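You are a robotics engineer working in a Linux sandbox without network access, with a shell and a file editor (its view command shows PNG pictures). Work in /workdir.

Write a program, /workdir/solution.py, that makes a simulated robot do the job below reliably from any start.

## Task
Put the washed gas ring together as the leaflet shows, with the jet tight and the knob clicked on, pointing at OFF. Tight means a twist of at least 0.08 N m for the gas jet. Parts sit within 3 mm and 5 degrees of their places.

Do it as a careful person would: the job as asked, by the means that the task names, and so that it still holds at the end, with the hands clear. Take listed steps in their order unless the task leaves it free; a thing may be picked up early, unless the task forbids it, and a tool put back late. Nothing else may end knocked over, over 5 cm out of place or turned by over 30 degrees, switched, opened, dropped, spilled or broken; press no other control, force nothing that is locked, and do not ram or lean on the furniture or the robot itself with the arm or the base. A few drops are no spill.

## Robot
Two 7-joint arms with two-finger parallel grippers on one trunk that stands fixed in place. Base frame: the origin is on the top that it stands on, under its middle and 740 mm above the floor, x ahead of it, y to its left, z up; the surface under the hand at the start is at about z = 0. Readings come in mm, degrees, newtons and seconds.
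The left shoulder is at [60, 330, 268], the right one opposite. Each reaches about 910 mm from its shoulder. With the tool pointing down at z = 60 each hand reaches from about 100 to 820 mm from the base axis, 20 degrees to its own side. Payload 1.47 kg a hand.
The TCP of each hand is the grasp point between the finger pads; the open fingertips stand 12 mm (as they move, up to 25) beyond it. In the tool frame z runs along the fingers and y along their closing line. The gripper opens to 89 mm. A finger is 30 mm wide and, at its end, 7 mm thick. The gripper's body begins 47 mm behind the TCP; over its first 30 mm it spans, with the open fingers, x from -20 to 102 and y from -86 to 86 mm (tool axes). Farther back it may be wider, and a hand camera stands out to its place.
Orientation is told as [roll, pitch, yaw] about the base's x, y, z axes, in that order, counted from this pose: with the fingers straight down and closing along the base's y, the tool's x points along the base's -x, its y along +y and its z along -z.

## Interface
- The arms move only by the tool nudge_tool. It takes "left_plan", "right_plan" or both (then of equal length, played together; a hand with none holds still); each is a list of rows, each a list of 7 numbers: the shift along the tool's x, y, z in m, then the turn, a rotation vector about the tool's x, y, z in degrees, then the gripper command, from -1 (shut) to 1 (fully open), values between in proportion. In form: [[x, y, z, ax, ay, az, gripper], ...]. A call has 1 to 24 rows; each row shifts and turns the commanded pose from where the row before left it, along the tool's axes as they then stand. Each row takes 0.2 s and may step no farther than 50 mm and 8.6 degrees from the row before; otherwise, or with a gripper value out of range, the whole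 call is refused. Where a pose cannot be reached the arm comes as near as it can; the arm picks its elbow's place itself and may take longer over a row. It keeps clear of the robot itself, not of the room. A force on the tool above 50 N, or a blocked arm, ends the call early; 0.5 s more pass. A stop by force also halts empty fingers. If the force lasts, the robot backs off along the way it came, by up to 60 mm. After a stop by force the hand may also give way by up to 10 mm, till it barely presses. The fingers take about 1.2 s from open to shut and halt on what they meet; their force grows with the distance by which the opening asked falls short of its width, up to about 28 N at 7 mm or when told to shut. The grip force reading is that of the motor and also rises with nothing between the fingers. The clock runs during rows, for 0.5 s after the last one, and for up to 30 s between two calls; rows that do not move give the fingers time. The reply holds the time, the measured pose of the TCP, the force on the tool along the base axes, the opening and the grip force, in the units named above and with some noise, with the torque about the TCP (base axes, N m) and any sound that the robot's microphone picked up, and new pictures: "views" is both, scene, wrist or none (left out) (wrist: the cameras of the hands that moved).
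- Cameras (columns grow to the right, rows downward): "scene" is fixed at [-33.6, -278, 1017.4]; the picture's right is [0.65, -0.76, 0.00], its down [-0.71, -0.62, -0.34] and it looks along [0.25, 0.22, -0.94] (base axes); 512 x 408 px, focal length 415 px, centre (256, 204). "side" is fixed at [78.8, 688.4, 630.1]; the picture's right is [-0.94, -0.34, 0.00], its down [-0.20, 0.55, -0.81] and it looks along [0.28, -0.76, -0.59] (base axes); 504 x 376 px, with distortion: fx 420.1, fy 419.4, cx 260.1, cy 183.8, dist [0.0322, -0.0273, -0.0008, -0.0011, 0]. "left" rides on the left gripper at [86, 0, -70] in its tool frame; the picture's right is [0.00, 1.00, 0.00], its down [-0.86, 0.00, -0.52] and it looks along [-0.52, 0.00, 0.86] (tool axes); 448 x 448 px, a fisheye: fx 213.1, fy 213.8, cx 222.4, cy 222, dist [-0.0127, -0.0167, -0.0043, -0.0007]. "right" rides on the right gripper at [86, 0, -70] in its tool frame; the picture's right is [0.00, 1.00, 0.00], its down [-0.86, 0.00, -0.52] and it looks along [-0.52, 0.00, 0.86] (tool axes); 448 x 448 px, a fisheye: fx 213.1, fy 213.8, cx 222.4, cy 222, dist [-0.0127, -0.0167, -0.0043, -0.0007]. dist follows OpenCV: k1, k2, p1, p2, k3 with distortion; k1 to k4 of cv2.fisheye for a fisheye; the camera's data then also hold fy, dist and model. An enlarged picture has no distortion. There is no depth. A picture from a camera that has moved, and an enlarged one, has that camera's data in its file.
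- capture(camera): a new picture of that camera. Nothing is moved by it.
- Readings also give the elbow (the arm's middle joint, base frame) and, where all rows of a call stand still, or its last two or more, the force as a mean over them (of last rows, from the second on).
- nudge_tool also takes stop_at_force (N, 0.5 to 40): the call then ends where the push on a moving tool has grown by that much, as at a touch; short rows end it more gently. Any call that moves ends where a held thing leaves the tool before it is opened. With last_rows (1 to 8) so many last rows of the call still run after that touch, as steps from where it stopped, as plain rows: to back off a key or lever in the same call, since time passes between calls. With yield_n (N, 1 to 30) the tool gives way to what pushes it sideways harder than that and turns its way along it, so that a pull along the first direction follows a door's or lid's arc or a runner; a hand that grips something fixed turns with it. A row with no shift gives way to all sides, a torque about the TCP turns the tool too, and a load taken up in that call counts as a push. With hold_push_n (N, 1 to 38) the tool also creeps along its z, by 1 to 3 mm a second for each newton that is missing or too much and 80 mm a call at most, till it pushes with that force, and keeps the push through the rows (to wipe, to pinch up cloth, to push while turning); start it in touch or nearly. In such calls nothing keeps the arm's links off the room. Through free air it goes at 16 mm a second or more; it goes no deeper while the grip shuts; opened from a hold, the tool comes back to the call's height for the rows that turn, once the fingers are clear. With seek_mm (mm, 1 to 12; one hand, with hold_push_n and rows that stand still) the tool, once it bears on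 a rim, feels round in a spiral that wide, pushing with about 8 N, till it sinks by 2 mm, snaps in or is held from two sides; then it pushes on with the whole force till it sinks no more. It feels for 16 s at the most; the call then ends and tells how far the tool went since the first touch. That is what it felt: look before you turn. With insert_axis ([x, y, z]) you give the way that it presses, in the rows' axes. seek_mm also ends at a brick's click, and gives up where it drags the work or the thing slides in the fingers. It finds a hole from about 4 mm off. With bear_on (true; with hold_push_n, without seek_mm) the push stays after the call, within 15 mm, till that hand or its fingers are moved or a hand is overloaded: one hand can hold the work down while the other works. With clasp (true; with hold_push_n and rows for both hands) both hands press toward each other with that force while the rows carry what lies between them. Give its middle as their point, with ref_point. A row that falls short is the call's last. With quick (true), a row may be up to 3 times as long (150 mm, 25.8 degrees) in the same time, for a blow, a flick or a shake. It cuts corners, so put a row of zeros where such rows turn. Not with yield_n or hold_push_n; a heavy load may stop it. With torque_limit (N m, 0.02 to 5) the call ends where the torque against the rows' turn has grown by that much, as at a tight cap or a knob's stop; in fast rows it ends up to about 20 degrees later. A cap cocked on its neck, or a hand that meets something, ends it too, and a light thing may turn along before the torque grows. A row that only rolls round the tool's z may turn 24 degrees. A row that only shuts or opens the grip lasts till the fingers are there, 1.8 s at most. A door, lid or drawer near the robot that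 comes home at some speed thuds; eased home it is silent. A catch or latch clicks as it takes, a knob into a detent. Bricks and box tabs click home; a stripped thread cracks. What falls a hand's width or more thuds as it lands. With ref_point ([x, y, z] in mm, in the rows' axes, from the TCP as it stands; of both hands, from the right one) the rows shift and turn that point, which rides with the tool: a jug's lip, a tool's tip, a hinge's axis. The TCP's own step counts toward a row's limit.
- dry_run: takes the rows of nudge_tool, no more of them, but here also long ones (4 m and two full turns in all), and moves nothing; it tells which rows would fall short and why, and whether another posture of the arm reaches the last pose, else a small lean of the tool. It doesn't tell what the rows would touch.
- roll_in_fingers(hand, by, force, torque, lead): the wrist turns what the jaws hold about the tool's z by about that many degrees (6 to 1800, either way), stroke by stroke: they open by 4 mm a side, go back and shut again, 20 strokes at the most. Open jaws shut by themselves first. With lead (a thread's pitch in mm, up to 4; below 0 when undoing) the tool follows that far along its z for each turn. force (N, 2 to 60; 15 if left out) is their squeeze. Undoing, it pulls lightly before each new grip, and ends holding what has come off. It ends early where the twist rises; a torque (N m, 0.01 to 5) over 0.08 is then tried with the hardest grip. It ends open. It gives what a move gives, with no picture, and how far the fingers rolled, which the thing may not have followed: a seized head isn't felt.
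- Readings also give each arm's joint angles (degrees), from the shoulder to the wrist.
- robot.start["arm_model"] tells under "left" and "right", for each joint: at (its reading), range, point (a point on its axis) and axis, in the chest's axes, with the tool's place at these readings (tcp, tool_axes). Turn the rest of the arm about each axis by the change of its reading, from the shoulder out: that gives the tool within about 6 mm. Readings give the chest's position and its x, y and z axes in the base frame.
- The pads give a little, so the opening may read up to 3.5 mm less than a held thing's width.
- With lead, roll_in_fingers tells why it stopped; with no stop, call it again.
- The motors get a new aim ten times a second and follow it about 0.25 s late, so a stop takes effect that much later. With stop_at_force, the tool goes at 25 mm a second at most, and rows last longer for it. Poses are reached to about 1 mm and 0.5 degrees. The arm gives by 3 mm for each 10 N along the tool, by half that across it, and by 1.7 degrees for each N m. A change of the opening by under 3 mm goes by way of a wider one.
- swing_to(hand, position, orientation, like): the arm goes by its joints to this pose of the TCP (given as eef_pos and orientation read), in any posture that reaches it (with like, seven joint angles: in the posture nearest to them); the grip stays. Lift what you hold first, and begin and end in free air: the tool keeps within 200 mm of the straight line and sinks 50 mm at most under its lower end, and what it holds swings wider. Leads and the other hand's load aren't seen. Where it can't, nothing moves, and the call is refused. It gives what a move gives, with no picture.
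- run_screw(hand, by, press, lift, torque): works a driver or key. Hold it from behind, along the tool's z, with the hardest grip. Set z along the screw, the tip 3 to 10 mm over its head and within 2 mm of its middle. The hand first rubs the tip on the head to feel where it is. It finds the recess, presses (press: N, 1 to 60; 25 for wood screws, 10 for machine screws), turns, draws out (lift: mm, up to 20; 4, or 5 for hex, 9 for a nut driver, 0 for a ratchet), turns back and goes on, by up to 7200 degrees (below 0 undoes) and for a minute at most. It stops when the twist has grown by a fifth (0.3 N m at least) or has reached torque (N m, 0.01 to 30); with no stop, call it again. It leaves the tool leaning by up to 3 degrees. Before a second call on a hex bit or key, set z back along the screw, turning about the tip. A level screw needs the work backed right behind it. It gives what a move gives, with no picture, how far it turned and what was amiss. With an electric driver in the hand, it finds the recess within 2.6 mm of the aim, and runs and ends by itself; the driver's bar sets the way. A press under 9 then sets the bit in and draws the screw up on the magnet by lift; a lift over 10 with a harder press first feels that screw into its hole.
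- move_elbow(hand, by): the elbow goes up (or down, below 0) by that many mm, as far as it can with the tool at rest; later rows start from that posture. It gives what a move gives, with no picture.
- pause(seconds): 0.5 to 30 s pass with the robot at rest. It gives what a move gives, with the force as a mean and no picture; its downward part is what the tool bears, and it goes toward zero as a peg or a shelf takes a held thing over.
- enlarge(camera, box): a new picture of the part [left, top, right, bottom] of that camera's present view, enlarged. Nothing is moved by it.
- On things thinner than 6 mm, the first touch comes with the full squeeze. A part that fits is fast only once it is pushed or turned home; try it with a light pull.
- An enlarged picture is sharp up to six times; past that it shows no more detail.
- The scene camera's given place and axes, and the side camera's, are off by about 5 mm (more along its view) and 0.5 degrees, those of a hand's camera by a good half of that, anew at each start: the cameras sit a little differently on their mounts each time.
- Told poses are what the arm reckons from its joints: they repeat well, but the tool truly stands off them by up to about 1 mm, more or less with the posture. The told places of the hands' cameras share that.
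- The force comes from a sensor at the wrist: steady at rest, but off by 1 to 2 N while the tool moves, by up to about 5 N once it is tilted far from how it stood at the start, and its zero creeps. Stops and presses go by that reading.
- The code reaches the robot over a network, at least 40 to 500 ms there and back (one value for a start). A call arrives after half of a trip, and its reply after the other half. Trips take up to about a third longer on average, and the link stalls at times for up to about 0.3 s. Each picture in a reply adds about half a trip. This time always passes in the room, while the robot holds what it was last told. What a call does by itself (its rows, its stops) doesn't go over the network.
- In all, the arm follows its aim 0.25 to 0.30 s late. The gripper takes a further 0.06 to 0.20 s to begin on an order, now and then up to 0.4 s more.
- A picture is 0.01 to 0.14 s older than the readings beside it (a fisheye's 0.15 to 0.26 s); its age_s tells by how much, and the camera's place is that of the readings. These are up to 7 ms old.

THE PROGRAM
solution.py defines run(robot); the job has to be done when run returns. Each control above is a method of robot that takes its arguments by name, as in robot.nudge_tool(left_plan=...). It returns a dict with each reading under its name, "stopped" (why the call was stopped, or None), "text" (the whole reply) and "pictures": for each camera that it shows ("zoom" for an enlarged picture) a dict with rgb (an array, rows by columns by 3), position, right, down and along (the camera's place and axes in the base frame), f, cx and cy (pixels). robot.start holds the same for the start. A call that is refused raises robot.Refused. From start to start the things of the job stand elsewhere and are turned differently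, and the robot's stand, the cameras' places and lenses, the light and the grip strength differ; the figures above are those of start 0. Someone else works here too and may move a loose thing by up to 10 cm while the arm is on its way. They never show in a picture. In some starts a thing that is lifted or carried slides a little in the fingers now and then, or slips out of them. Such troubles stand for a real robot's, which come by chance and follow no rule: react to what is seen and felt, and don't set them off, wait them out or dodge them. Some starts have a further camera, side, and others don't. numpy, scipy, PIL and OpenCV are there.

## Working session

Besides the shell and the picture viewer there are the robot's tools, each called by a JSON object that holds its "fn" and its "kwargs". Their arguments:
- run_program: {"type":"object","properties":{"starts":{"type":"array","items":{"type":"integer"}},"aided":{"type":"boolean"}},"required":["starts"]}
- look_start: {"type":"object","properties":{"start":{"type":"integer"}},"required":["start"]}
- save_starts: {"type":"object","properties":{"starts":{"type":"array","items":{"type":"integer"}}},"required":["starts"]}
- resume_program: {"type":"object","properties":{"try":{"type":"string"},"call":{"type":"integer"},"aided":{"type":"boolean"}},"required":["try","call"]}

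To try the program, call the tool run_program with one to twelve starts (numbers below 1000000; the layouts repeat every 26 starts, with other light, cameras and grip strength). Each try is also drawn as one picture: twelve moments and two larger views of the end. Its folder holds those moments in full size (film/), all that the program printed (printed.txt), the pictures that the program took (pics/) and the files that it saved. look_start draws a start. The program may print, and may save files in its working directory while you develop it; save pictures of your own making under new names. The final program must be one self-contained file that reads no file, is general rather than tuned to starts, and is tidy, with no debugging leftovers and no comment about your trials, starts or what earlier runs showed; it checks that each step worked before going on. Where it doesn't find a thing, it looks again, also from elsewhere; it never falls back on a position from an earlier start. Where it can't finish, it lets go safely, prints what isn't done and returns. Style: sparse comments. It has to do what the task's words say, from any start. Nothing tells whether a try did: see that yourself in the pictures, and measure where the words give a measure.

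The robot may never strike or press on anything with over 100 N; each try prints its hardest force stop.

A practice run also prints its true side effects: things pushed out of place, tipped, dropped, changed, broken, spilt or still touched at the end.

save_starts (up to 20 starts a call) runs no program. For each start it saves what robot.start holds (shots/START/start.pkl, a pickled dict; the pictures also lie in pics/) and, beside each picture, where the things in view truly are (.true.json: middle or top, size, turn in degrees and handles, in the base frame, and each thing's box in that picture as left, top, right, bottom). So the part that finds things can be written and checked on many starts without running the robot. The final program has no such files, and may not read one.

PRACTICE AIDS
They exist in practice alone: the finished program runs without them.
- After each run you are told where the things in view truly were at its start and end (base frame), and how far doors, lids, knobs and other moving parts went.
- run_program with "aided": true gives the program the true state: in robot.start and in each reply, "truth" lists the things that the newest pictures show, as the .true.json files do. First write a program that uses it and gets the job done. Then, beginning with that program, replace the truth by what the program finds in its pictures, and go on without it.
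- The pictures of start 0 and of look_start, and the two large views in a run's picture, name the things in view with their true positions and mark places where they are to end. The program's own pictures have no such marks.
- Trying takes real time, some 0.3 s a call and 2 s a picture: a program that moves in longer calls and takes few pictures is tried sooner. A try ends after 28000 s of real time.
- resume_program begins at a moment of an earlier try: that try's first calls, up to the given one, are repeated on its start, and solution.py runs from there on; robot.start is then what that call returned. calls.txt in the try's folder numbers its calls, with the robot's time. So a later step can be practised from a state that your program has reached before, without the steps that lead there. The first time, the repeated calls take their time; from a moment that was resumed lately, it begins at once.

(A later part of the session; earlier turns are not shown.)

```bash
cd /workdir && cat src/c_vision.py src/d_arm.py t_survey.py dev.py layouts.py mont.py
```

```text
# ---------------------------------------------------------------- vision

Match = namedtuple("Match", "view points normals targets weights")
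Fit = namedtuple("Fit", "pose score count matches")
RAY = np.cumsum(np.minimum(0.7 * 1.25 ** np.arange(44), 4.0))


class View:
    """A picture with its camera. `hiding` lists (shape, pose) pairs that may cover things in it."""

    def __init__(self, picture, mount=np.eye(4), hiding=()):
        self.told = np.eye(4)
        self.told[:3] = np.column_stack([picture[k] for k in ("right", "down", "along", "position")])
        self.pose = self.told @ mount
        self.focal = np.array([picture["f"], picture.get("fy", picture["f"])])
        self.centre = np.array([picture["cx"], picture["cy"]])
        self.model, self.dist = picture.get("model"), picture.get("dist")
        self.rgb = cv2.GaussianBlur(picture["rgb"].astype(np.float32), (0, 0), 0.7)
        self.size = np.array(self.rgb.shape[1::-1])
        self.hiding = list(hiding)

    def project(self, points, camera=None):
        local = carry(inverse(self.pose if camera is None else camera), points)
        r = np.maximum(np.hypot(local[..., 0], local[..., 1]), 1e-9)
        angle = np.minimum(np.arctan2(r, local[..., 2]), 1.45)
        if self.model == "fisheye":
            spread = angle * (1 + sum(k * angle ** (2 * i + 2) for i, k in enumerate(self.dist)))
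        else:
            spread = np.tan(angle)
        return self.centre + self.focal * local[..., :2] * (spread / r)[..., None] - 0.5

    def framed(self, pixels, border=3):
        inside = np.all((pixels > border) & (pixels < self.size - border), -1)
        if self.model == "fisheye":
            inside &= np.linalg.norm(pixels - self.centre, axis=-1) < self.focal[0]
        return inside

    def sees(self, points, hiding=()):
        seen = self.framed(self.project(points))
        way = self.pose[:3, 3] - points[seen]
        distance = np.linalg.norm(way, axis=1, keepdims=True)
        rays = points[seen, None] + (way / distance)[:, None] * RAY[:, None]
        hidden = np.zeros(rays.shape[:2], bool)
        for shape, pose in [*self.hiding, *hiding]:
            hidden |= shape.solid(carry(inverse(pose), rays))
        seen[seen] = ~(hidden & (RAY < distance - 25)).any(1)
        return seen

    def colours(self, pixels):
        at = [pixels[..., 1], pixels[..., 0]]
        return np.stack([map_coordinates(self.rgb[..., c], at, order=1, mode="nearest") for c in range(3)], -1)

    def scale(self, point):
        """Pixels to a mm at this point."""
        pixels = self.project(point + np.array([[0, 0, 0], [1, 0, 0], [0, 1, 0.0]]))
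        return np.linalg.norm(pixels[1:] - pixels[0], axis=1).max()


def edge_peaks(view, pixels, normals, reach):
    """Places and strengths of the picture's edges along each normal."""
    offsets = np.arange(-reach - 2, reach + 3.0)
    along = normals[:, None, ::-1] * [1, -1]
    lines = pixels[:, None] + offsets[:, None] * normals[:, None]
    profile = sum(view.colours(lines + k * along) for k in (-1.2, 0, 1.2)) / 3
    slope = np.linalg.norm(profile[:, 2:] - profile[:, :-2], axis=-1)
    before, here, after = slope[:, :-2], slope[:, 1:-1], slope[:, 2:]
    peak = (here > before) & (here >= after)
    places = offsets[2:-2] + peak * 0.5 * (before - after) / np.minimum(before - 2 * here + after, -1e-6)
    contrast = here / (gaussian_filter1d(profile.sum(-1), 3, axis=1)[:, 2:-2] + 60)
    return places, peak * contrast ** 2 / (contrast ** 2 + 0.025 ** 2)


def best_slide(normals, strengths, reach):
    """The shift in the picture that lays most model edges on picture edges."""
    energy = gaussian_filter1d(strengths, 1.0, axis=1)
    slides = grid([-reach] * 2, [reach] * 2, max(1.0, reach / 20))
    slides = slides[np.linalg.norm(slides, axis=1) <= reach]
    columns = np.round(slides @ normals.T).astype(int) + reach
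    return slides[energy[np.arange(len(normals)), columns].sum(1).argmax()]


def fit(views, shape, pose, freedom, reach=3.0):
    """Lays the shape's edges on the pictures. `freedom` is how far the pose may be off, axis by axis."""
    start, freedom, change = pose, np.array(freedom, float), np.zeros(6)
    for stage, span in enumerate((reach, 1.2, 0.7)):
        found = []
        for view in views:
            seen = view.sees(carry(pose, shape.points), [(shape, pose)])
            if seen.sum() < 12:
                continue
            points = shape.points[seen]
            pixels = view.project(carry(pose, points))
            along = view.project(carry(pose, points + 0.1 * shape.tangents[seen])) - pixels
            normals = along[:, ::-1] * [1, -1] / np.linalg.norm(along, axis=1, keepdims=True)
            moved = [view.project(carry(start @ twist(change + 0.01 * e), points)) for e in np.eye(6)]
            slopes = np.einsum("kni,ni->nk", np.array(moved) - pixels, normals) / 0.01
            width = int(np.clip(span * view.scale(carry(pose, points.mean(0))), 3, 70))
            places, strengths = edge_peaks(view, pixels, normals, width)
            first = normals @ best_slide(normals, strengths, width) if stage == 0 else np.zeros(len(points))
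            found.append([view, points, pixels, normals, slopes, places, strengths, first, width])
        if not found:
            return Fit(pose, 0.0, 0, [])
        for part in (0.25, 0.2, 0.16, 0.12, 0.1, 0.08, 0.06, 0.0):
            matrix, vector, matches = np.diag(freedom ** -2), -change * freedom ** -2, []
            for view, points, pixels, normals, slopes, places, strengths, guess, width in found:
                pull = strengths * np.exp(-0.5 * ((places - guess[:, None]) / max(part * width, 0.8)) ** 2)
                target = (pull * places).sum(1) / (pull.sum(1) + 1e-9)
                weight = np.minimum(pull.sum(1), 1)
                matrix += slopes.T @ (slopes * weight[:, None]) / 4
                vector += slopes.T @ (weight * target) / 4
                matches.append(Match(view, points, normals, (normals * pixels).sum(1) + target, weight))
            step = np.linalg.solve(matrix, vector)
            for item in found:
                item[7] = item[4] @ step
        change += step
        pose = start @ twist(change)
    weights = np.concatenate([m.weights for m in matches])
    return Fit(pose, weights.mean(), len(weights), matches)


def likeness(rgb, colour):
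    """How well pixels go with a colour's name, from 0 to 1."""
    def over(value, limit, softness):
        return 0.5 + 0.5 * np.tanh((value - limit) / softness)

    r, g, b = np.moveaxis(np.log(rgb + 4), -1, 0)
    red, blue = r - g, b - g
    if colour == "brass":
        return over(-blue, 0.48, 0.1) * over(-red, -0.6, 0.1)
    if colour == "red":
        return over(red + blue, 0.3, 0.1) * over(red, 0.35, 0.1)
    if colour == "blue":
        return over(blue - red, 0.3, 0.1)
    if colour == "wood":
        return over(red - blue, 0.2, 0.05) * over(blue, -0.58, 0.05) * over(-red - blue, -0.25, 0.05)
    grey = over(blue - red, -0.28, 0.08) * over(red - blue, -0.25, 0.08)
    if colour == "black":
        return grey * over(-g, -np.log(105), 0.25)
    return grey * over(g, np.log(58), 0.2)


def find(view, part, centre, radius, z=0.0, turns=None, most=3):
    """Likely poses of an upright part that stands at height z near the centre, best first, with their scores."""
    size = np.abs(part.outline.points[:, :2]).max() * 1.45
    cell = max(size / 70, 0.7 / view.scale(np.r_[centre[:2], z]), radius / 350, 0.4)
    half, inner = int((radius + size) / cell), int(size / cell) + 1
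    steps = np.arange(-half, half + 1) * cell
    x, y = np.meshgrid(centre[0] + steps, centre[1] + steps)
    pixels = view.project(np.dstack([x, y, np.full_like(x, z + part.top)])).astype(np.float32)
    blur = 0.4 * cell * view.scale(np.r_[centre[:2], z])
    source = cv2.GaussianBlur(view.rgb, (0, 0), blur) if blur > 0.5 else view.rgb
    flat = cv2.remap(source, pixels, None, cv2.INTER_LINEAR, borderMode=cv2.BORDER_REPLICATE)
    framed = view.framed(pixels).astype(np.float32)
    logs = np.log(flat + 20)
    gx, gy = cv2.Sobel(logs, -1, 1, 0) / 8, cv2.Sobel(logs, -1, 0, 1) / 8
    power = (gx ** 2 + gy ** 2).sum(-1) + 0.04 ** 2
    fields = [(gx ** 2 - gy ** 2).sum(-1) / power, 2 * (gx * gy).sum(-1) / power, likeness(flat, part.colour)]
    fields = [field.astype(np.float32) * framed for field in fields]

    def sweep(field, points, weights):
        kernel = np.zeros((2 * inner + 1,) * 2, np.float32)
        at = np.round(points[:, :2] / cell).astype(int) + inner
        np.add.at(kernel, (at[:, 1], at[:, 0]), weights / len(points))
        return cv2.filter2D(field, -1, kernel, borderType=cv2.BORDER_CONSTANT)

    near = np.hypot(x - centre[0], y - centre[1]) <= radius
    found = []
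    for yaw in part.turns if turns is None else turns:
        rim, tangents = carry(turn(z=yaw), part.outline.points), carry(turn(z=yaw), part.outline.tangents)
        twice = 2 * np.arctan2(tangents[:, 1], tangents[:, 0])
        edges = sweep(fields[0], rim, -np.cos(twice)) + sweep(fields[1], rim, -np.sin(twice))
        score = np.maximum(edges, 0) * sweep(fields[2], carry(turn(z=yaw), part.face), 1.0) * near
        for _ in range(most):
            row, column = np.unravel_index(score.argmax(), score.shape)
            found.append((score[row, column], shift(x[row, column], y[row, column], z) @ turn(z=yaw)))
            cv2.circle(score, (int(column), int(row)), inner // 3 + 2, 0, -1)
    best = []
    for score, pose in sorted(found, key=lambda item: -item[0]):
        if score > 0.08 and all(apart(pose, other) > size / 4 or pose[:2, 0] @ other[:2, 0] < 0 for _, other in best):
            best.append((score, pose))
    return best[:most]


def calibrate(fits, body):
    """The hand camera's true place against its told one, and the body's pose, from views all round the body."""
    matches = [match for found in fits for match in found.matches]
    leeway = np.r_[[3, 3, 3, 0.4, 0.4, 0.4], [50, 50, 0.4, 0.1, 0.1, 10], [0.2, 0.2, 0.2, 0.03, 0.03, 0.03] * len(matches)]

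    def misses(x):
        pose, out = body @ twist(x[6:12]), [x / leeway]
        for m, own in zip(matches, x[12:].reshape(-1, 6)):
            pixels = m.view.project(carry(pose, m.points), m.view.told @ twist(x[:6] + own))
            miss = ((pixels * m.normals).sum(1) - m.targets) * np.sqrt(m.weights)
            out.append(miss / (1 + miss ** 2) ** 0.25)
        return np.concatenate(out)

    x = least_squares(misses, np.zeros(len(leeway)), method="lm").x
    return twist(x[:6]), body @ twist(x[6:12])


# ---------------------------------------------------------------- the arms

FULL_OPENING = 89.0
TRAVEL_HEIGHT = 215.0


def tip_depth(opening):
    """How far the fingertips stand beyond the TCP."""
    return np.sqrt(55 ** 2 - ((opening - 18) / 2) ** 2) - 30


def hand_shape(opening, with_camera=False):
    hand, half, tip = Shape("hand"), opening / 2, tip_depth(opening)
    for side in (np.eye(4), turn(z=180)):
        hand.box((-15.5, half, tip - 40), (15.5, half + 6.5, tip), side)
        hand.box((-9, half, tip - 40), (9, half + 13, tip - 8), side)
        hand.box((-15, half, -50), (15, half + 22, tip - 38), side)
        hand.box((-14, half, -80), (14, 54 + 0.38 * opening, tip - 52), side)
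    hand.box((-28, -52, -85), (28, 52, -47)).box((-38, -52, -260), (38, 52, -85))
    if with_camera:
        hand.box((-57, -18, -260), (0, 18, -84)).box((0, -20, -260), (112, 20, -66))
    return hand


def clearance(hand, tool, points):
    """The least distance between the hand and the points; below 0 inside it."""
    local = carry(inverse(tool), points)
    local = local[np.all(np.abs(local[:, :2]) < 160, 1)]
    least = 50.0
    for into, low, high in hand.boxes:
        beyond = np.abs(carry(into, local) - (low + high) / 2) - (high - low) / 2
        distance = np.linalg.norm(np.maximum(beyond, 0), axis=1) + np.minimum(beyond.max(1), 0)
        least = distance.min(initial=least)
    return least


def enlarged(robot, camera, whole, points):
    """The enlarged picture of a camera that takes in the points; `whole` is that camera's full view."""
    pixels = whole.project(points)
    low, high = pixels.min(0), pixels.max(0)
    if whole.model == "fisheye":
        low, high = np.clip(low, 65, 380), np.clip(high, 65, 380)
    half = np.maximum((high - low) / 2, whole.size / 12)
    middle = np.clip((low + high) / 2, half, whole.size - half)
    box = np.r_[np.maximum(middle - half, 0), np.minimum(middle + half, whole.size)]
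    return robot.enlarge(camera=camera, box=[int(v) for v in box])["pictures"]["zoom"]


class Arm:
    def __init__(self, robot, side, readings):
        self.robot, self.side, self.readings = robot, side, readings
        model = robot.start["arm_model"][side]
        chest = np.array(robot.start["chest axes"]).T
        self.shoulder = np.array(robot.start["chest position"]) + chest @ model["point"][0]
        self.wrist_sense = np.sign(np.dot(model["axis"][6], model["tool_axes"][2]))
        self.camera = View(robot.start["pictures"][side])
        self.lenses = [untwist(inverse(self.pose) @ self.camera.told)]
        self.mount = np.eye(4)
        self.asked = FULL_OPENING

    def read(self, name):
        return np.array(self.readings[f"{self.side}_{name}"], float)

    @property
    def pose(self):
        pose = shift(*self.read("eef_pos"))
        pose[:3, :3] = Rotation.from_euler("xyz", self.read("orientation"), degrees=True).as_matrix()
        return pose @ DOWN

    @property
    def width(self):
        return float(self.read("grip_width"))

    def polar(self, pose):
        """Radius, heading and height about the arm's base, then wrist turn (0 to 360), pitch and roll."""
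        out = pose[:3, 3] - self.shoulder
        roll, pitch, yaw = Rotation.from_matrix((pose @ DOWN)[:3, :3]).as_euler("xyz", degrees=True)
        return np.array([np.hypot(*out[:2]), bearing(out), pose[2, 3], (yaw - bearing(out)) % 360, pitch, roll])

    def unpolar(self, values):
        radius, heading, z, wrist, pitch, roll = values
        place = shift(*self.shoulder[:2], z) @ turn(z=heading) @ shift(radius)
        return place @ turn(z=wrist) @ turn(y=pitch) @ turn(x=roll) @ DOWN

    def strain(self, pose):
        """A rough cost of holding this pose; infinite where the arm surely can't."""
        span = np.linalg.norm(carry(pose, [0, 0, -247]) - self.shoulder)
        wound = abs(self.polar(pose)[3] - 180)
        if not 185 < span < 715 or wound > 172:
            return np.inf
        return max(0, 250 - span) / 20 + max(0, span - 640) / 20 + max(0, wound - 140) / 10

    def route(self, goal, height=TRAVEL_HEIGHT, start=None):
        """Poses that lead up, round the arm's base with the wrist within its range, and down to the goal."""
        here, there = self.polar(self.pose if start is None else start), self.polar(goal)
        if start is None:
            joint = 180 - self.wrist_sense * self.read("joint angles")[6]
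            here[3] = joint + wrap(here[3] - joint)
        if np.all(np.abs(there - here)[[0, 1, 3]] < (25, 4, 12)):
            return [goal]
        ends = [np.r_[end[:2], max(end[2], height), end[3:]] for end in (here, there)]
        lifts = [np.r_[end[:2], min(end[2] + 50, top[2]), end[3:]] for end, top in zip((here, there), ends)]
        for end in ends:
            end[0] = max(end[0], 200)
        n = int(np.ceil(np.max(np.abs(ends[1] - ends[0])[[1, 3]] / (25, 60)) + 1e-6))
        way = [lifts[0], *(ends[0] + (ends[1] - ends[0]) * k / n for k in range(n + 1)), lifts[1]]
        return [*map(self.unpolar, way), goal]

    def rows(self, poses, step=45.0, angle=8.0):
        rows, here = [], self.pose
        command = float(np.clip(2 * self.asked / FULL_OPENING - 1, -1, 1))
        for goal in poses:
            change = untwist(inverse(here) @ goal)
            n = int(np.ceil(max(np.linalg.norm(change[:3]) / step, np.linalg.norm(change[3:]) / angle, 1e-6)))
            for k in range(n):
                along = carry(turn(*-change[3:] * k / n), change[:3] / n)
                rows.append([*map(float, along / 1000), *map(float, change[3:] / n), command])
            here = goal
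        return rows

    def can_follow(self, poses):
        reply = self.robot.dry_run(**{f"{self.side}_plan": self.rows(poses, 1e4, 1e4)[:24]})
        return "short" not in reply["text"]

    def note(self, reply):
        self.readings.update(reply)
        return reply["stopped"]

    def play(self, rows, **options):
        """Runs the rows and tells why they were stopped, if they were."""
        for first in range(0, len(rows), 24):
            stopped = self.note(self.robot.nudge_tool(**{f"{self.side}_plan": rows[first:first + 24]}, **options))
            if stopped:
                return stopped
        return None

    def still(self, count=1):
        return self.rows([self.pose]) * count

    def follow(self, poses, step=45.0):
        stopped = self.play(self.rows(poses, step) + self.still())
        miss = untwist(inverse(self.pose) @ poses[-1])
        if stopped or np.linalg.norm(miss[:3]) > 6 or np.linalg.norm(miss[3:]) > 4:
            raise Trouble(f"the {self.side} arm did not arrive ({stopped or 'out of reach'})")

    def travel(self, goal, height=TRAVEL_HEIGHT):
        self.follow(self.route(goal, height))

    def settle(self, goal, point=(0, 0, 0), tolerance=0.3):
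        """Works off the joints' slack till a point of the tool is where the goal puts it."""
        for _ in range(5):
            miss = carry(goal, point) - carry(self.pose, point)
            if np.linalg.norm(miss * (1, 1, 0.4)) < tolerance:
                return
            self.play(self.rows([shift(*0.7 * miss) @ self.pose]) + self.still())

    def feel(self, goal, force, step=4.0):
        """Goes to the goal slowly and tells whether it touched something on the way."""
        return self.play(self.rows([goal], step), stop_at_force=force)

    def rise(self, by, step=45.0):
        return self.play(self.rows([shift(z=by) @ self.pose], step))

    def grip(self, opening):
        self.asked = float(np.clip(opening, 0, FULL_OPENING))
        self.play(self.still())

    def look(self, points, hiding=()):
        """An enlarged view of the points from the hand's camera."""
        self.camera.pose = self.pose @ twist(np.median(self.lenses, 0)) @ self.mount
        view = View(enlarged(self.robot, self.side, self.camera, points), self.mount, hiding)
        self.lenses.append(untwist(inverse(self.pose) @ view.told))
        view.tool = view.told @ inverse(twist(np.median(self.lenses, 0)))
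        view.hiding.append((hand_shape(self.width), view.tool))
        return view

    def glance(self):
        """The hand camera's whole view."""
        picture = self.robot.capture(camera=self.side)["pictures"][self.side]
        return View(picture, self.mount, [(hand_shape(self.width), self.pose)])

    def park(self):
        heading = 95 * np.sign(self.shoulder[1])
        self.travel(self.unpolar([390, heading, 340, np.clip(self.wound(), 40, 320), 0, 0]), 320)

    def wound(self):
        return 180 - self.wrist_sense * self.read("joint angles")[6]


def run(robot):
    import pickle
    readings = dict(robot.start)
    arms = [Arm(robot, s, readings) for s in ("left", "right")]
    for a in arms:
        a.park()
    pics = [robot.capture(camera="scene")["pictures"]["scene"]]
    whole = View(pics[0])
    c = find(whole, BODY, (400, 0), 500)
    print([(round(float(s), 2), untwist(p).round()) for s, p in c])
    body = c[0][1]
    for x in (-250, 40):
        for y in (-265, 0, 265):
            box = grid([x - 165, y - 155, 0], [x + 165, y + 155, 0], 400)
            pics.append(enlarged(robot, "scene", whole, box + body[:3, 3]))
    pickle.dump(pics, open("survey.pkl", "wb"))
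    arm = arms[1]
    cal = []
    for k, w in enumerate((45, 135, 225, 315)):
        goal = arm.polar(shift(*body[:2, 3], 170) @ DOWN)
        goal[3] = w
        arm.travel(arm.unpolar(goal), 170)
        v = arm.look(carry(body, grid([-125, -90, 58], [90, 90, 58], 100)))
        cal.append(v)
    for dx, dy in ((-70, -60), (0, 80)):
        goal = arm.polar(shift(*body[:2, 3] + (dx, dy), 170) @ DOWN)
        goal[3] = 315
        arm.travel(arm.unpolar(goal), 170)
        cal.append(arm.look(carry(body, grid([-125, -90, 58], [90, 90, 58], 100))))
    pickle.dump([dict(rgb=v.rgb, told=v.told, focal=v.focal, centre=v.centre, tool=v.tool) for v in cal], open("cal.pkl", "wb"))
    print(np.round(arm.lenses, 2), arm.read("joint angles"))
import glob,pickle
def load(names=None):
    src=''.join(open(f).read() for f in sorted(glob.glob('/workdir/src/*.py')) if names is None or f.split('/')[-1][0] in names)
    g={'__name__':'sol'}; exec(compile(src,'sol','exec'),g); return g
L=lambda n,r='004': pickle.load(open(f'/workdir/runs/{r}_start0/{n}.pkl','rb'))
def overlay(G,view,shape,pose,up=2,text=''):
    import cv2,numpy as np
    im=cv2.resize((255*(view.rgb/255)**0.7).astype(np.uint8),None,fx=up,fy=up,interpolation=cv2.INTER_CUBIC)
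    P=G['carry'](pose,shape.points); seen=view.sees(P,[(shape,pose)])
    for u in view.project(P[seen]): cv2.circle(im,tuple(np.round(((u+.5)*up-.5)*8).astype(int)),8,(0,255,0),-1,cv2.LINE_AA,3)
    cv2.putText(im,text,(5,20),0,0.6,(255,255,0),2)
    return im
def sheet(ims,out='m.png',cols=3):
    import cv2,numpy as np
    h=max(i.shape[0] for i in ims); w=max(i.shape[1] for i in ims)
    S=np.zeros((h*((len(ims)+cols-1)//cols),w*cols,3),np.uint8)
    for k,i in enumerate(ims): S[k//cols*h:k//cols*h+i.shape[0],k%cols*w:k%cols*w+i.shape[1]]=i
    cv2.imwrite('/workdir/'+out,S[:,:,::-1])
def gn(res,x,iters=3,c=0.6,nrob=None):
    import numpy as np
    for _ in range(iters):
        r=res(x); J=np.array([(res(x+1e-3*e)-r)/1e-3 for e in np.eye(len(x))]).T
        dx=np.zeros(len(x))
        for k in range(6):
            e=r+J@dx; w=1/(1+(e/c)**2) if k else np.ones(len(e))
            if nrob: w[nrob:]=1
            dx=-np.linalg.solve(J.T@(J*w[:,None]),J.T@(w*r))
        x=x+dx
    return x,np.median(np.abs(res(x)[:nrob]))
import json,numpy as np
def truth(s):
    T={}
    for c in ['scene','left','right','side']:
        try: d=json.load(open(f'/workdir/shots/{s}/pics/000_{c}.true.json'))
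        except: continue
        for t in d['things']: T[(t['name'],tuple(t['centre']))]=t
    T=list(T.values())
    return T
BODY={1:(402,-175),6:(402,-375),10:(402,-375),13:(402,-375),20:(402,-175),25:(402,-375)}
def body(s):
    for t in truth(s):
        if t['name']=='gas ring body': return t['centre'][:2]
    return BODY[s]
if __name__=='__main__':
  for s in range(26):
    o=[]
    for t in truth(s):
        if t['name'] not in ('spill dish','mixing tube','burner head','flame ring','ring cover','inner crown','flame cap','pot support','gas jet','gas knob'): continue
        p=np.array(t['centre'][:2])
        if t['name']=='pot support': a=np.radians(t['yaw']); p=p+20*np.array([np.cos(a),np.sin(a)])
        r=np.linalg.norm(p-[60,-330]); l=np.linalg.norm(p-[60,330]); c=np.linalg.norm(p)
        okr=215<r<700; okl=215<l<600
        if not(okr or okl) or c<130 or (body(s)[1]<-300 and not okr): o.append(f"{t['name'].split()[1]}{[int(x) for x in p]} r{r:.0f} l{l:.0f} c{c:.0f}")
    print(s,body(s),'; '.join(o))
import sys,os
from PIL import Image, ImageDraw
def mont(fs,out,cols=3,rot=0,sz=448):
    rows=(len(fs)+cols-1)//cols
    im=Image.new('RGB',(sz*cols,sz*rows))
    for i,f in enumerate(fs):
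        a=Image.open(f).convert('RGB').rotate(rot); k=sz/max(a.size); a=a.resize((int(a.size[0]*k),int(a.size[1]*k)),Image.LANCZOS)
        ImageDraw.Draw(a).text((3,3),'/'.join(f.split('/')[-3:])[-45:],fill=(0,255,0))
        im.paste(a,((i%cols)*sz,(i//cols)*sz))
    im.save(out)
if __name__=='__main__':
    mont(sys.argv[5:],sys.argv[1],int(sys.argv[2]),int(sys.argv[3]),int(sys.argv[4]))
```

View /workdir/start0/pics/000_scene.png

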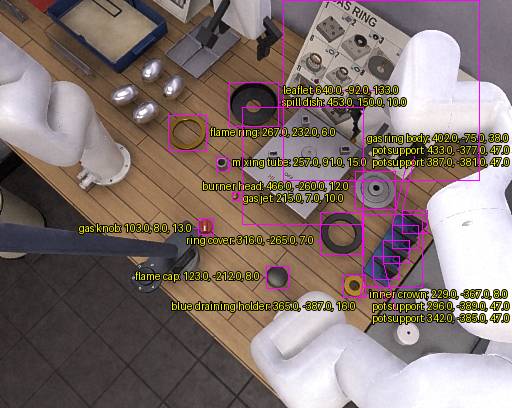

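{"fn": "run_program", "kwargs": {"starts": [0,3,6,12,19,25]}}

```text
start 0: the program ran to its end; ended at 49 s after 24 calls; force stops 0; side effects: none; picture: runs/010_start0/film.png
truly, at the start (base frame, mm): spill dish middle [453.0, 150.0, 10.0], turned -88.0 degrees; mixing tube middle [257.0, 91.0, 15.0], turned -151.0 degrees; burner head middle [466.0, -260.0, 12.0], turned -86.0 degrees; flame ring middle [267.0, 232.0, 6.0], turned -88.0 degrees; ring cover middle [316.0, -265.0, 7.0], turned -90.0 degrees; inner crown middle [229.0, -367.0, 8.0], turned 1.0 degrees; flame cap middle [123.0, -212.0, 8.0], turned 114.0 degrees; pot support middle [296.0, -389.0, 47.0], turned -85.0 degrees; pot support middle [342.0, -385.0, 47.0], turned -85.0 degrees; pot support middle [387.0, -381.0, 47.0], turned -85.0 degrees; pot support middle [433.0, -377.0, 47.0], turned -85.0 degrees; gas jet middle [215.0, 7.0, 10.0], turned -77.0 degrees; gas knob middle [103.0, 8.0, 13.0], turned 134.0 degrees; gas ring body middle [402.0, -75.0, 38.0], turned -90.0 degrees; leaflet middle [640.0, -92.0, 133.0], turned -90.0 degrees; blue draining holder middle [365.0, -387.0, 16.0], turned -85.0 degrees
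truly, at the end (base frame, mm): spill dish middle [453.0, 150.0, 10.0], turned -88.0 degrees; mixing tube middle [257.0, 91.0, 15.0], turned -151.0 degrees; burner head middle [466.0, -260.0, 12.0], turned -86.0 degrees; flame ring middle [267.0, 232.0, 6.0], turned -88.0 degrees; ring cover middle [316.0, -265.0, 7.0], turned -90.0 degrees; inner crown middle [229.0, -367.0, 8.0], turned 1.0 degrees; flame cap middle [123.0, -212.0, 8.0], turned 114.0 degrees; pot support middle [296.0, -389.0, 47.0], turned -85.0 degrees; pot support middle [342.0, -385.0, 47.0], turned -85.0 degrees; pot support middle [387.0, -381.0, 47.0], turned -85.0 degrees; pot support middle [433.0, -377.0, 47.0], turned -85.0 degrees; gas jet middle [215.0, 7.0, 10.0], turned -77.0 degrees; gas knob middle [103.0, 8.0, 13.0], turned 134.0 degrees; gas ring body middle [402.0, -75.0, 38.0], turned -90.0 degrees; leaflet middle [640.0, -92.0, 133.0], turned -90.0 degrees; foil-wrapped potato middle [343.0, 354.0, 24.0], turned 12.0 degrees
[(0.67, array([415., -71.,   0.,   0.,   0.,   0.])), (0.54, array([ 371.,  -71.,    0.,   -0.,   -0., -180.])), (0.32, array([ 615., -153.,    0.,    0.,    0.,   90.]))]
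[[ 8.660e+01  3.500e-01 -6.950e+01 -2.431e+01 -2.441e+01  8.758e+01]
 [ 8.642e+01  2.200e-01 -6.985e+01 -2.438e+01 -2.436e+01  8.758e+01]
 [ 8.620e+01  6.000e-02 -6.960e+01 -2.445e+01 -2.433e+01  8.761e+01]
 [ 8.619e+01  1.500e-01 -6.975e+01 -2.442e+01 -2.444e+01  8.761e+01]
 [ 8.621e+01 -0.000e+00 -6.980e+01 -2.433e+01 -2.449e+01  8.756e+01]
 [ 8.625e+01  1.900e-01 -6.980e+01 -2.437e+01 -2.443e+01  8.753e+01]
 [ 8.632e+01 -2.100e-01 -6.956e+01 -2.431e+01 -2.440e+01  8.753e+01]] [  38.1    7.3    6.   118.1   -1.3   54.3 -133.7]

start 3: the program ran to its end; ended at 50 s after 24 calls; force stops 0; side effects: none; picture: runs/010_start3/film.png
truly, at the start (base frame, mm): spill dish middle [430.0, 206.0, 10.0], turned -25.0 degrees; mixing tube middle [175.0, 40.0, 15.0], turned -29.0 degrees; burner head middle [539.0, -366.0, 12.0], turned 165.0 degrees; flame ring middle [243.0, 222.0, 6.0], turned -107.0 degrees; ring cover middle [328.0, -265.0, 7.0], turned -77.0 degrees; inner crown middle [178.0, -310.0, 8.0], turned -11.0 degrees; flame cap middle [209.0, -161.0, 8.0], turned -84.0 degrees; pot support middle [251.0, -389.0, 47.0], turned -87.0 degrees; pot support middle [297.0, -386.0, 47.0], turned -87.0 degrees; pot support middle [343.0, -384.0, 47.0], turned -87.0 degrees; pot support middle [389.0, -381.0, 47.0], turned -87.0 degrees; gas jet middle [179.0, -45.0, 10.0], turned 59.0 degrees; gas knob middle [296.0, 70.0, 13.0], turned 13.0 degrees; gas ring body middle [402.0, -75.0, 38.0], turned -90.0 degrees; leaflet middle [634.0, -75.0, 133.0], turned -90.0 degrees; blue draining holder middle [320.0, -389.0, 16.0], turned -87.0 degrees
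truly, at the end (base frame, mm): spill dish middle [430.0, 206.0, 10.0], turned -25.0 degrees; mixing tube middle [175.0, 40.0, 15.0], turned -29.0 degrees; burner head middle [539.0, -366.0, 12.0], turned 165.0 degrees; flame ring middle [243.0, 222.0, 6.0], turned -107.0 degrees; ring cover middle [328.0, -265.0, 7.0], turned -77.0 degrees; inner crown middle [178.0, -310.0, 8.0], turned -11.0 degrees; flame cap middle [209.0, -161.0, 8.0], turned -84.0 degrees; pot support middle [251.0, -389.0, 47.0], turned -87.0 degrees; pot support middle [297.0, -386.0, 47.0], turned -87.0 degrees; pot support middle [343.0, -384.0, 47.0], turned -87.0 degrees; pot support middle [389.0, -381.0, 47.0], turned -87.0 degrees; gas jet middle [179.0, -45.0, 10.0], turned 59.0 degrees; gas knob middle [296.0, 70.0, 13.0], turned 13.0 degrees; gas ring body middle [402.0, -75.0, 38.0], turned -90.0 degrees; leaflet middle [634.0, -75.0, 133.0], turned -90.0 degrees; foil-wrapped potato middle [343.0, 354.0, 24.0], turned 12.0 degrees
[(0.59, array([406., -71.,   0.,   0.,   0.,   0.])), (0.47, array([ 362.,  -71.,    0.,   -0.,   -0., -180.])), (0.32, array([885.,  71.,   0.,   0.,   0.,   0.]))]
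[[ 8.620e+01 -2.000e-01 -6.960e+01 -2.438e+01 -2.445e+01  8.765e+01]
 [ 8.649e+01 -9.000e-02 -6.965e+01 -2.442e+01 -2.438e+01  8.762e+01]
 [ 8.639e+01  2.000e-01 -7.005e+01 -2.444e+01 -2.441e+01  8.765e+01]
 [ 8.650e+01 -5.000e-02 -6.975e+01 -2.438e+01 -2.447e+01  8.769e+01]
 [ 8.645e+01  1.100e-01 -6.980e+01 -2.441e+01 -2.448e+01  8.767e+01]
 [ 8.637e+01 -2.500e-01 -6.985e+01 -2.438e+01 -2.437e+01  8.763e+01]
 [ 8.626e+01 -3.600e-01 -6.955e+01 -2.436e+01 -2.444e+01  8.764e+01]] [  39.7    6.4    4.7  119.2    0.    54.4 -135.1]

start 6: the program ran to its end; ended at 38 s after 22 calls; force stops 0; side effects: none; picture: runs/010_start6/film.png
truly, at the start (base frame, mm): spill dish middle [422.0, -135.0, 10.0], turned -97.0 degrees; mixing tube middle [265.0, -220.0, 15.0], turned 151.0 degrees; burner head middle [457.0, -564.0, 12.0], turned -85.0 degrees; flame ring middle [243.0, -75.0, 6.0], turned -179.0 degrees; ring cover middle [311.0, -567.0, 7.0], turned -97.0 degrees; inner crown middle [187.0, -443.0, 8.0], turned -147.0 degrees; flame cap middle [87.0, -594.0, 8.0], turned 127.0 degrees; pot support middle [274.0, -689.0, 47.0], turned -87.0 degrees; pot support middle [320.0, -687.0, 47.0], turned -87.0 degrees; pot support middle [366.0, -685.0, 47.0], turned -87.0 degrees; pot support middle [412.0, -682.0, 47.0], turned -87.0 degrees; gas jet middle [164.0, -330.0, 10.0], turned -76.0 degrees; gas knob middle [158.0, -259.0, 13.0], turned 76.0 degrees; foil-wrapped potato middle [343.0, 54.0, 24.0], turned 12.0 degrees; foil-wrapped potato middle [233.0, 54.0, 24.0], turned -10.0 degrees; foil-wrapped potato middle [343.0, 140.0, 24.0], turned 6.0 degrees
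truly, at the end (base frame, mm): spill dish middle [422.0, -135.0, 10.0], turned -97.0 degrees; mixing tube middle [265.0, -220.0, 15.0], turned 151.0 degrees; burner head middle [457.0, -564.0, 12.0], turned -85.0 degrees; flame ring middle [243.0, -75.0, 6.0], turned -179.0 degrees; ring cover middle [311.0, -567.0, 7.0], turned -97.0 degrees; inner crown middle [187.0, -443.0, 8.0], turned -147.0 degrees; flame cap middle [87.0, -594.0, 8.0], turned 127.0 degrees; pot support middle [274.0, -689.0, 47.0], turned -87.0 degrees; pot support middle [320.0, -687.0, 47.0], turned -87.0 degrees; pot support middle [366.0, -685.0, 47.0], turned -87.0 degrees; pot support middle [412.0, -682.0, 47.0], turned -87.0 degrees; gas jet middle [164.0, -330.0, 10.0], turned -76.0 degrees; gas knob middle [158.0, -259.0, 13.0], turned 76.0 degrees; gas ring body middle [402.0, -375.0, 38.0], turned -90.0 degrees; leaflet middle [634.0, -375.0, 133.0], turned -90.0 degrees; foil-wrapped potato middle [343.0, 54.0, 24.0], turned 12.0 degrees
[(0.74, array([ 412., -379.,    0.,    0.,    0.,    0.])), (0.56, array([ 368., -377.,    0.,   -0.,   -0., -180.])), (0.24, array([ 491., -374.,    0.,    0.,    0.,    3.]))]
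[[ 86.2   -0.4  -69.6  -24.47 -24.45  87.53]
 [ 86.46  -0.17 -69.7  -24.39 -24.53  87.5 ]
 [ 86.22   0.26 -69.6  -24.3  -24.38  87.58]
 [ 86.4    0.18 -69.7  -24.42 -24.36  87.64]
 [ 86.22  -0.13 -69.85 -24.49 -24.45  87.55]
 [ 86.09  -0.11 -69.6  -24.49 -24.34  87.58]
 [ 86.19  -0.24 -69.85 -24.54 -24.44  87.55]] [  -0.3  -18.3    5.   145.5    2.2   52.9 -136.8]

start 12: the program ran to its end; ended at 55 s after 24 calls; force stops 0; side effects: none; picture: runs/010_start12/film.png
truly, at the start (base frame, mm): spill dish middle [359.0, 269.0, 10.0], turned 102.0 degrees; mixing tube middle [156.0, -218.0, 15.0], turned -123.0 degrees; burner head middle [399.0, -206.0, 12.0], turned -83.0 degrees; flame ring middle [198.0, 211.0, 6.0], turned -100.0 degrees; ring cover middle [257.0, -204.0, 7.0], turned 174.0 degrees; inner crown middle [140.0, 46.0, 8.0], turned -71.0 degrees; flame cap middle [66.0, -179.0, 8.0], turned 94.0 degrees; pot support middle [172.0, -317.0, 47.0], turned -99.0 degrees; pot support middle [218.0, -324.0, 47.0], turned -99.0 degrees; pot support middle [263.0, -331.0, 47.0], turned -99.0 degrees; pot support middle [309.0, -338.0, 47.0], turned -99.0 degrees; gas jet middle [156.0, 112.0, 10.0], turned 41.0 degrees; gas knob middle [28.0, 120.0, 13.0], turned 136.0 degrees; gas ring body middle [352.0, -25.0, 38.0], turned -90.0 degrees; leaflet middle [584.0, -25.0, 133.0], turned -90.0 degrees; foil-wrapped potato middle [293.0, 404.0, 24.0], turned 12.0 degrees
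truly, at the end (base frame, mm): spill dish middle [359.0, 269.0, 10.0], turned 102.0 degrees; mixing tube middle [156.0, -218.0, 15.0], turned -123.0 degrees; burner head middle [399.0, -206.0, 12.0], turned -83.0 degrees; flame ring middle [198.0, 211.0, 6.0], turned -100.0 degrees; ring cover middle [257.0, -204.0, 7.0], turned 174.0 degrees; inner crown middle [140.0, 46.0, 8.0], turned -71.0 degrees; flame cap middle [66.0, -179.0, 8.0], turned 94.0 degrees; pot support middle [172.0, -317.0, 47.0], turned -99.0 degrees; pot support middle [218.0, -324.0, 47.0], turned -99.0 degrees; pot support middle [263.0, -331.0, 47.0], turned -99.0 degrees; pot support middle [309.0, -338.0, 47.0], turned -99.0 degrees; gas jet middle [156.0, 112.0, 10.0], turned 41.0 degrees; gas knob middle [28.0, 120.0, 13.0], turned 136.0 degrees; gas ring body middle [352.0, -25.0, 38.0], turned -90.0 degrees; leaflet middle [584.0, -25.0, 133.0], turned -90.0 degrees; foil-wrapped potato middle [293.0, 404.0, 24.0], turned 12.0 degrees
[(0.67, array([365., -15.,   0.,   0.,   0.,   0.])), (0.53, array([ 321.,  -15.,    0.,   -0.,   -0., -180.])), (0.25, array([612., 103.,   0.,   0.,   0.,   6.]))]
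[[ 8.620e+01 -2.000e-01 -6.950e+01 -2.447e+01 -2.440e+01  8.761e+01]
 [ 8.603e+01  1.000e-01 -6.995e+01 -2.434e+01 -2.441e+01  8.751e+01]
 [ 8.633e+01 -5.000e-02 -6.975e+01 -2.433e+01 -2.434e+01  8.761e+01]
 [ 8.647e+01 -8.000e-02 -6.980e+01 -2.448e+01 -2.437e+01  8.756e+01]
 [ 8.649e+01  2.800e-01 -6.985e+01 -2.440e+01 -2.445e+01  8.759e+01]
 [ 8.634e+01  2.800e-01 -6.985e+01 -2.442e+01 -2.437e+01  8.759e+01]
 [ 8.643e+01 -3.000e-02 -6.970e+01 -2.450e+01 -2.441e+01  8.752e+01]] [  29.7    9.7   23.6  116.    -4.3   55.1 -131.6]

start 19: the program ran to its end; ended at 42 s after 24 calls; force stops 0; side effects: none; picture: runs/010_start19/film.png
truly, at the start (base frame, mm): spill dish middle [436.0, 187.0, 10.0], turned -90.0 degrees; mixing tube middle [92.0, -40.0, 15.0], turned 62.0 degrees; burner head middle [534.0, -316.0, 12.0], turned 168.0 degrees; flame ring middle [285.0, 222.0, 6.0], turned -103.0 degrees; ring cover middle [332.0, -205.0, 7.0], turned -97.0 degrees; inner crown middle [190.0, -25.0, 8.0], turned -87.0 degrees; flame cap middle [134.0, 185.0, 8.0], turned 88.0 degrees; pot support middle [204.0, -317.0, 47.0], turned -99.0 degrees; pot support middle [250.0, -325.0, 47.0], turned -99.0 degrees; pot support middle [295.0, -332.0, 47.0], turned -99.0 degrees; pot support middle [341.0, -339.0, 47.0], turned -99.0 degrees; gas jet middle [237.0, 100.0, 10.0], turned -105.0 degrees; gas knob middle [100.0, 21.0, 13.0], turned -147.0 degrees; gas ring body middle [402.0, -25.0, 38.0], turned -90.0 degrees; leaflet middle [634.0, -25.0, 133.0], turned -90.0 degrees; foil-wrapped potato middle [343.0, 404.0, 24.0], turned 12.0 degrees
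truly, at the end (base frame, mm): spill dish middle [436.0, 187.0, 10.0], turned -90.0 degrees; mixing tube middle [92.0, -40.0, 15.0], turned 62.0 degrees; burner head middle [534.0, -316.0, 12.0], turned 168.0 degrees; flame ring middle [285.0, 222.0, 6.0], turned -103.0 degrees; ring cover middle [332.0, -205.0, 7.0], turned -97.0 degrees; inner crown middle [190.0, -25.0, 8.0], turned -87.0 degrees; flame cap middle [134.0, 185.0, 8.0], turned 88.0 degrees; pot support middle [204.0, -317.0, 47.0], turned -99.0 degrees; pot support middle [250.0, -325.0, 47.0], turned -99.0 degrees; pot support middle [295.0, -332.0, 47.0], turned -99.0 degrees; pot support middle [341.0, -339.0, 47.0], turned -99.0 degrees; gas jet middle [237.0, 100.0, 10.0], turned -105.0 degrees; gas knob middle [100.0, 21.0, 13.0], turned -147.0 degrees; gas ring body middle [402.0, -25.0, 38.0], turned -90.0 degrees; leaflet middle [634.0, -25.0, 133.0], turned -90.0 degrees; foil-wrapped potato middle [343.0, 404.0, 24.0], turned 12.0 degrees
[(0.78, array([403., -24.,   0.,   0.,   0.,   0.])), (0.55, array([ 356.,  -21.,    0.,   -0.,   -0., -180.])), (0.27, array([ 315., -491.,    0.,    0.,    0.,    0.]))]
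[[ 8.630e+01  1.500e-01 -6.950e+01 -2.450e+01 -2.447e+01  8.757e+01]
 [ 8.639e+01  1.200e-01 -6.980e+01 -2.432e+01 -2.449e+01  8.751e+01]
 [ 8.629e+01  1.400e-01 -6.945e+01 -2.432e+01 -2.434e+01  8.753e+01]
 [ 8.617e+01  1.500e-01 -6.965e+01 -2.445e+01 -2.427e+01  8.766e+01]
 [ 8.596e+01  9.000e-02 -6.960e+01 -2.445e+01 -2.447e+01  8.761e+01]
 [ 8.615e+01 -2.700e-01 -6.960e+01 -2.445e+01 -2.442e+01  8.752e+01]
 [ 8.646e+01  7.000e-02 -6.970e+01 -2.448e+01 -2.446e+01  8.756e+01]] [  33.3   12.9   16.1  111.5   -4.3   56.5 -131.8]

start 25: the program ran to its end; ended at 45 s after 22 calls; force stops 0; side effects: none; picture: runs/010_start25/film.png
truly, at the start (base frame, mm): spill dish middle [444.0, -99.0, 10.0], turned -176.0 degrees; mixing tube middle [234.0, -476.0, 15.0], turned -176.0 degrees; burner head middle [412.0, -561.0, 12.0], turned -97.0 degrees; flame ring middle [287.0, -116.0, 6.0], turned -178.0 degrees; ring cover middle [272.0, -572.0, 7.0], turned -95.0 degrees; inner crown middle [163.0, -379.0, 8.0], turned -31.0 degrees; flame cap middle [119.0, -600.0, 8.0], turned -77.0 degrees; pot support middle [269.0, -679.0, 47.0], turned -90.0 degrees; pot support middle [315.0, -679.0, 47.0], turned -90.0 degrees; pot support middle [361.0, -679.0, 47.0], turned -90.0 degrees; pot support middle [407.0, -679.0, 47.0], turned -90.0 degrees; gas jet middle [142.0, -266.0, 10.0], turned 50.0 degrees; gas knob middle [225.0, -232.0, 13.0], turned 26.0 degrees; foil-wrapped potato middle [343.0, 54.0, 24.0], turned 12.0 degrees; foil-wrapped potato middle [233.0, 54.0, 24.0], turned -10.0 degrees; foil-wrapped potato middle [343.0, 140.0, 24.0], turned 6.0 degrees
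truly, at the end (base frame, mm): spill dish middle [444.0, -99.0, 10.0], turned -176.0 degrees; mixing tube middle [234.0, -476.0, 15.0], turned -176.0 degrees; burner head middle [412.0, -561.0, 12.0], turned -97.0 degrees; flame ring middle [287.0, -116.0, 6.0], turned -178.0 degrees; ring cover middle [272.0, -572.0, 7.0], turned -95.0 degrees; inner crown middle [163.0, -379.0, 8.0], turned -31.0 degrees; flame cap middle [119.0, -600.0, 8.0], turned -77.0 degrees; pot support middle [269.0, -679.0, 47.0], turned -90.0 degrees; pot support middle [315.0, -679.0, 47.0], turned -90.0 degrees; pot support middle [361.0, -679.0, 47.0], turned -90.0 degrees; pot support middle [407.0, -679.0, 47.0], turned -90.0 degrees; gas jet middle [142.0, -266.0, 10.0], turned 50.0 degrees; gas knob middle [225.0, -232.0, 13.0], turned 26.0 degrees; gas ring body middle [402.0, -375.0, 38.0], turned -90.0 degrees; leaflet middle [634.0, -375.0, 133.0], turned -90.0 degrees; foil-wrapped potato middle [343.0, 54.0, 24.0], turned 12.0 degrees
[(0.74, array([ 412., -377.,    0.,    0.,    0.,    0.])), (0.56, array([ 368., -379.,    0.,   -0.,   -0., -180.])), (0.24, array([ 491., -377.,    0.,    0.,    0.,    3.]))]
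[[ 8.610e+01  2.000e-02 -6.970e+01 -2.451e+01 -2.448e+01  8.761e+01]
 [ 8.651e+01 -1.600e-01 -6.975e+01 -2.452e+01 -2.446e+01  8.759e+01]
 [ 8.604e+01  2.800e-01 -6.990e+01 -2.429e+01 -2.451e+01  8.759e+01]
 [ 8.628e+01  4.100e-01 -6.960e+01 -2.424e+01 -2.434e+01  8.760e+01]
 [ 8.621e+01 -1.400e-01 -6.955e+01 -2.444e+01 -2.429e+01  8.764e+01]
 [ 8.607e+01  6.000e-02 -6.985e+01 -2.440e+01 -2.433e+01  8.770e+01]
 [ 8.622e+01 -4.000e-02 -6.960e+01 -2.443e+01 -2.433e+01  8.761e+01]] [ 5.800e+00 -1.810e+01 -4.000e-01  1.453e+02 -1.000e-01  5.310e+01
 -1.349e+02]
```

```bash
cd /workdir && ls runs/010_start0 runs/010_start0/pics && python3 mont.py m.png 4 0 500 $(ls runs/010_start0/pics/*.png | head -8)
```

```text
runs/010_start0:
cal.pkl
calls.txt
film
film.png
pics
printed.txt
solution.py
survey.pkl

runs/010_start0/pics:
000_left.json
000_left.png
000_right.json
000_right.png
000_scene.json
000_scene.png
000_side.json
000_side.png
007_scene.json
007_scene.png
008_zoom.json
008_zoom.png
009_zoom.json
009_zoom.png
010_zoom.json
010_zoom.png
011_zoom.json
011_zoom.png
012_zoom.json
012_zoom.png
013_zoom.json
013_zoom.png
018_zoom.json
018_zoom.png
021_zoom.json
021_zoom.png
023_zoom.json
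023_zoom.png
026_zoom.json
026_zoom.png
028_zoom.json
028_zoom.png
031_zoom.json
031_zoom.png
```

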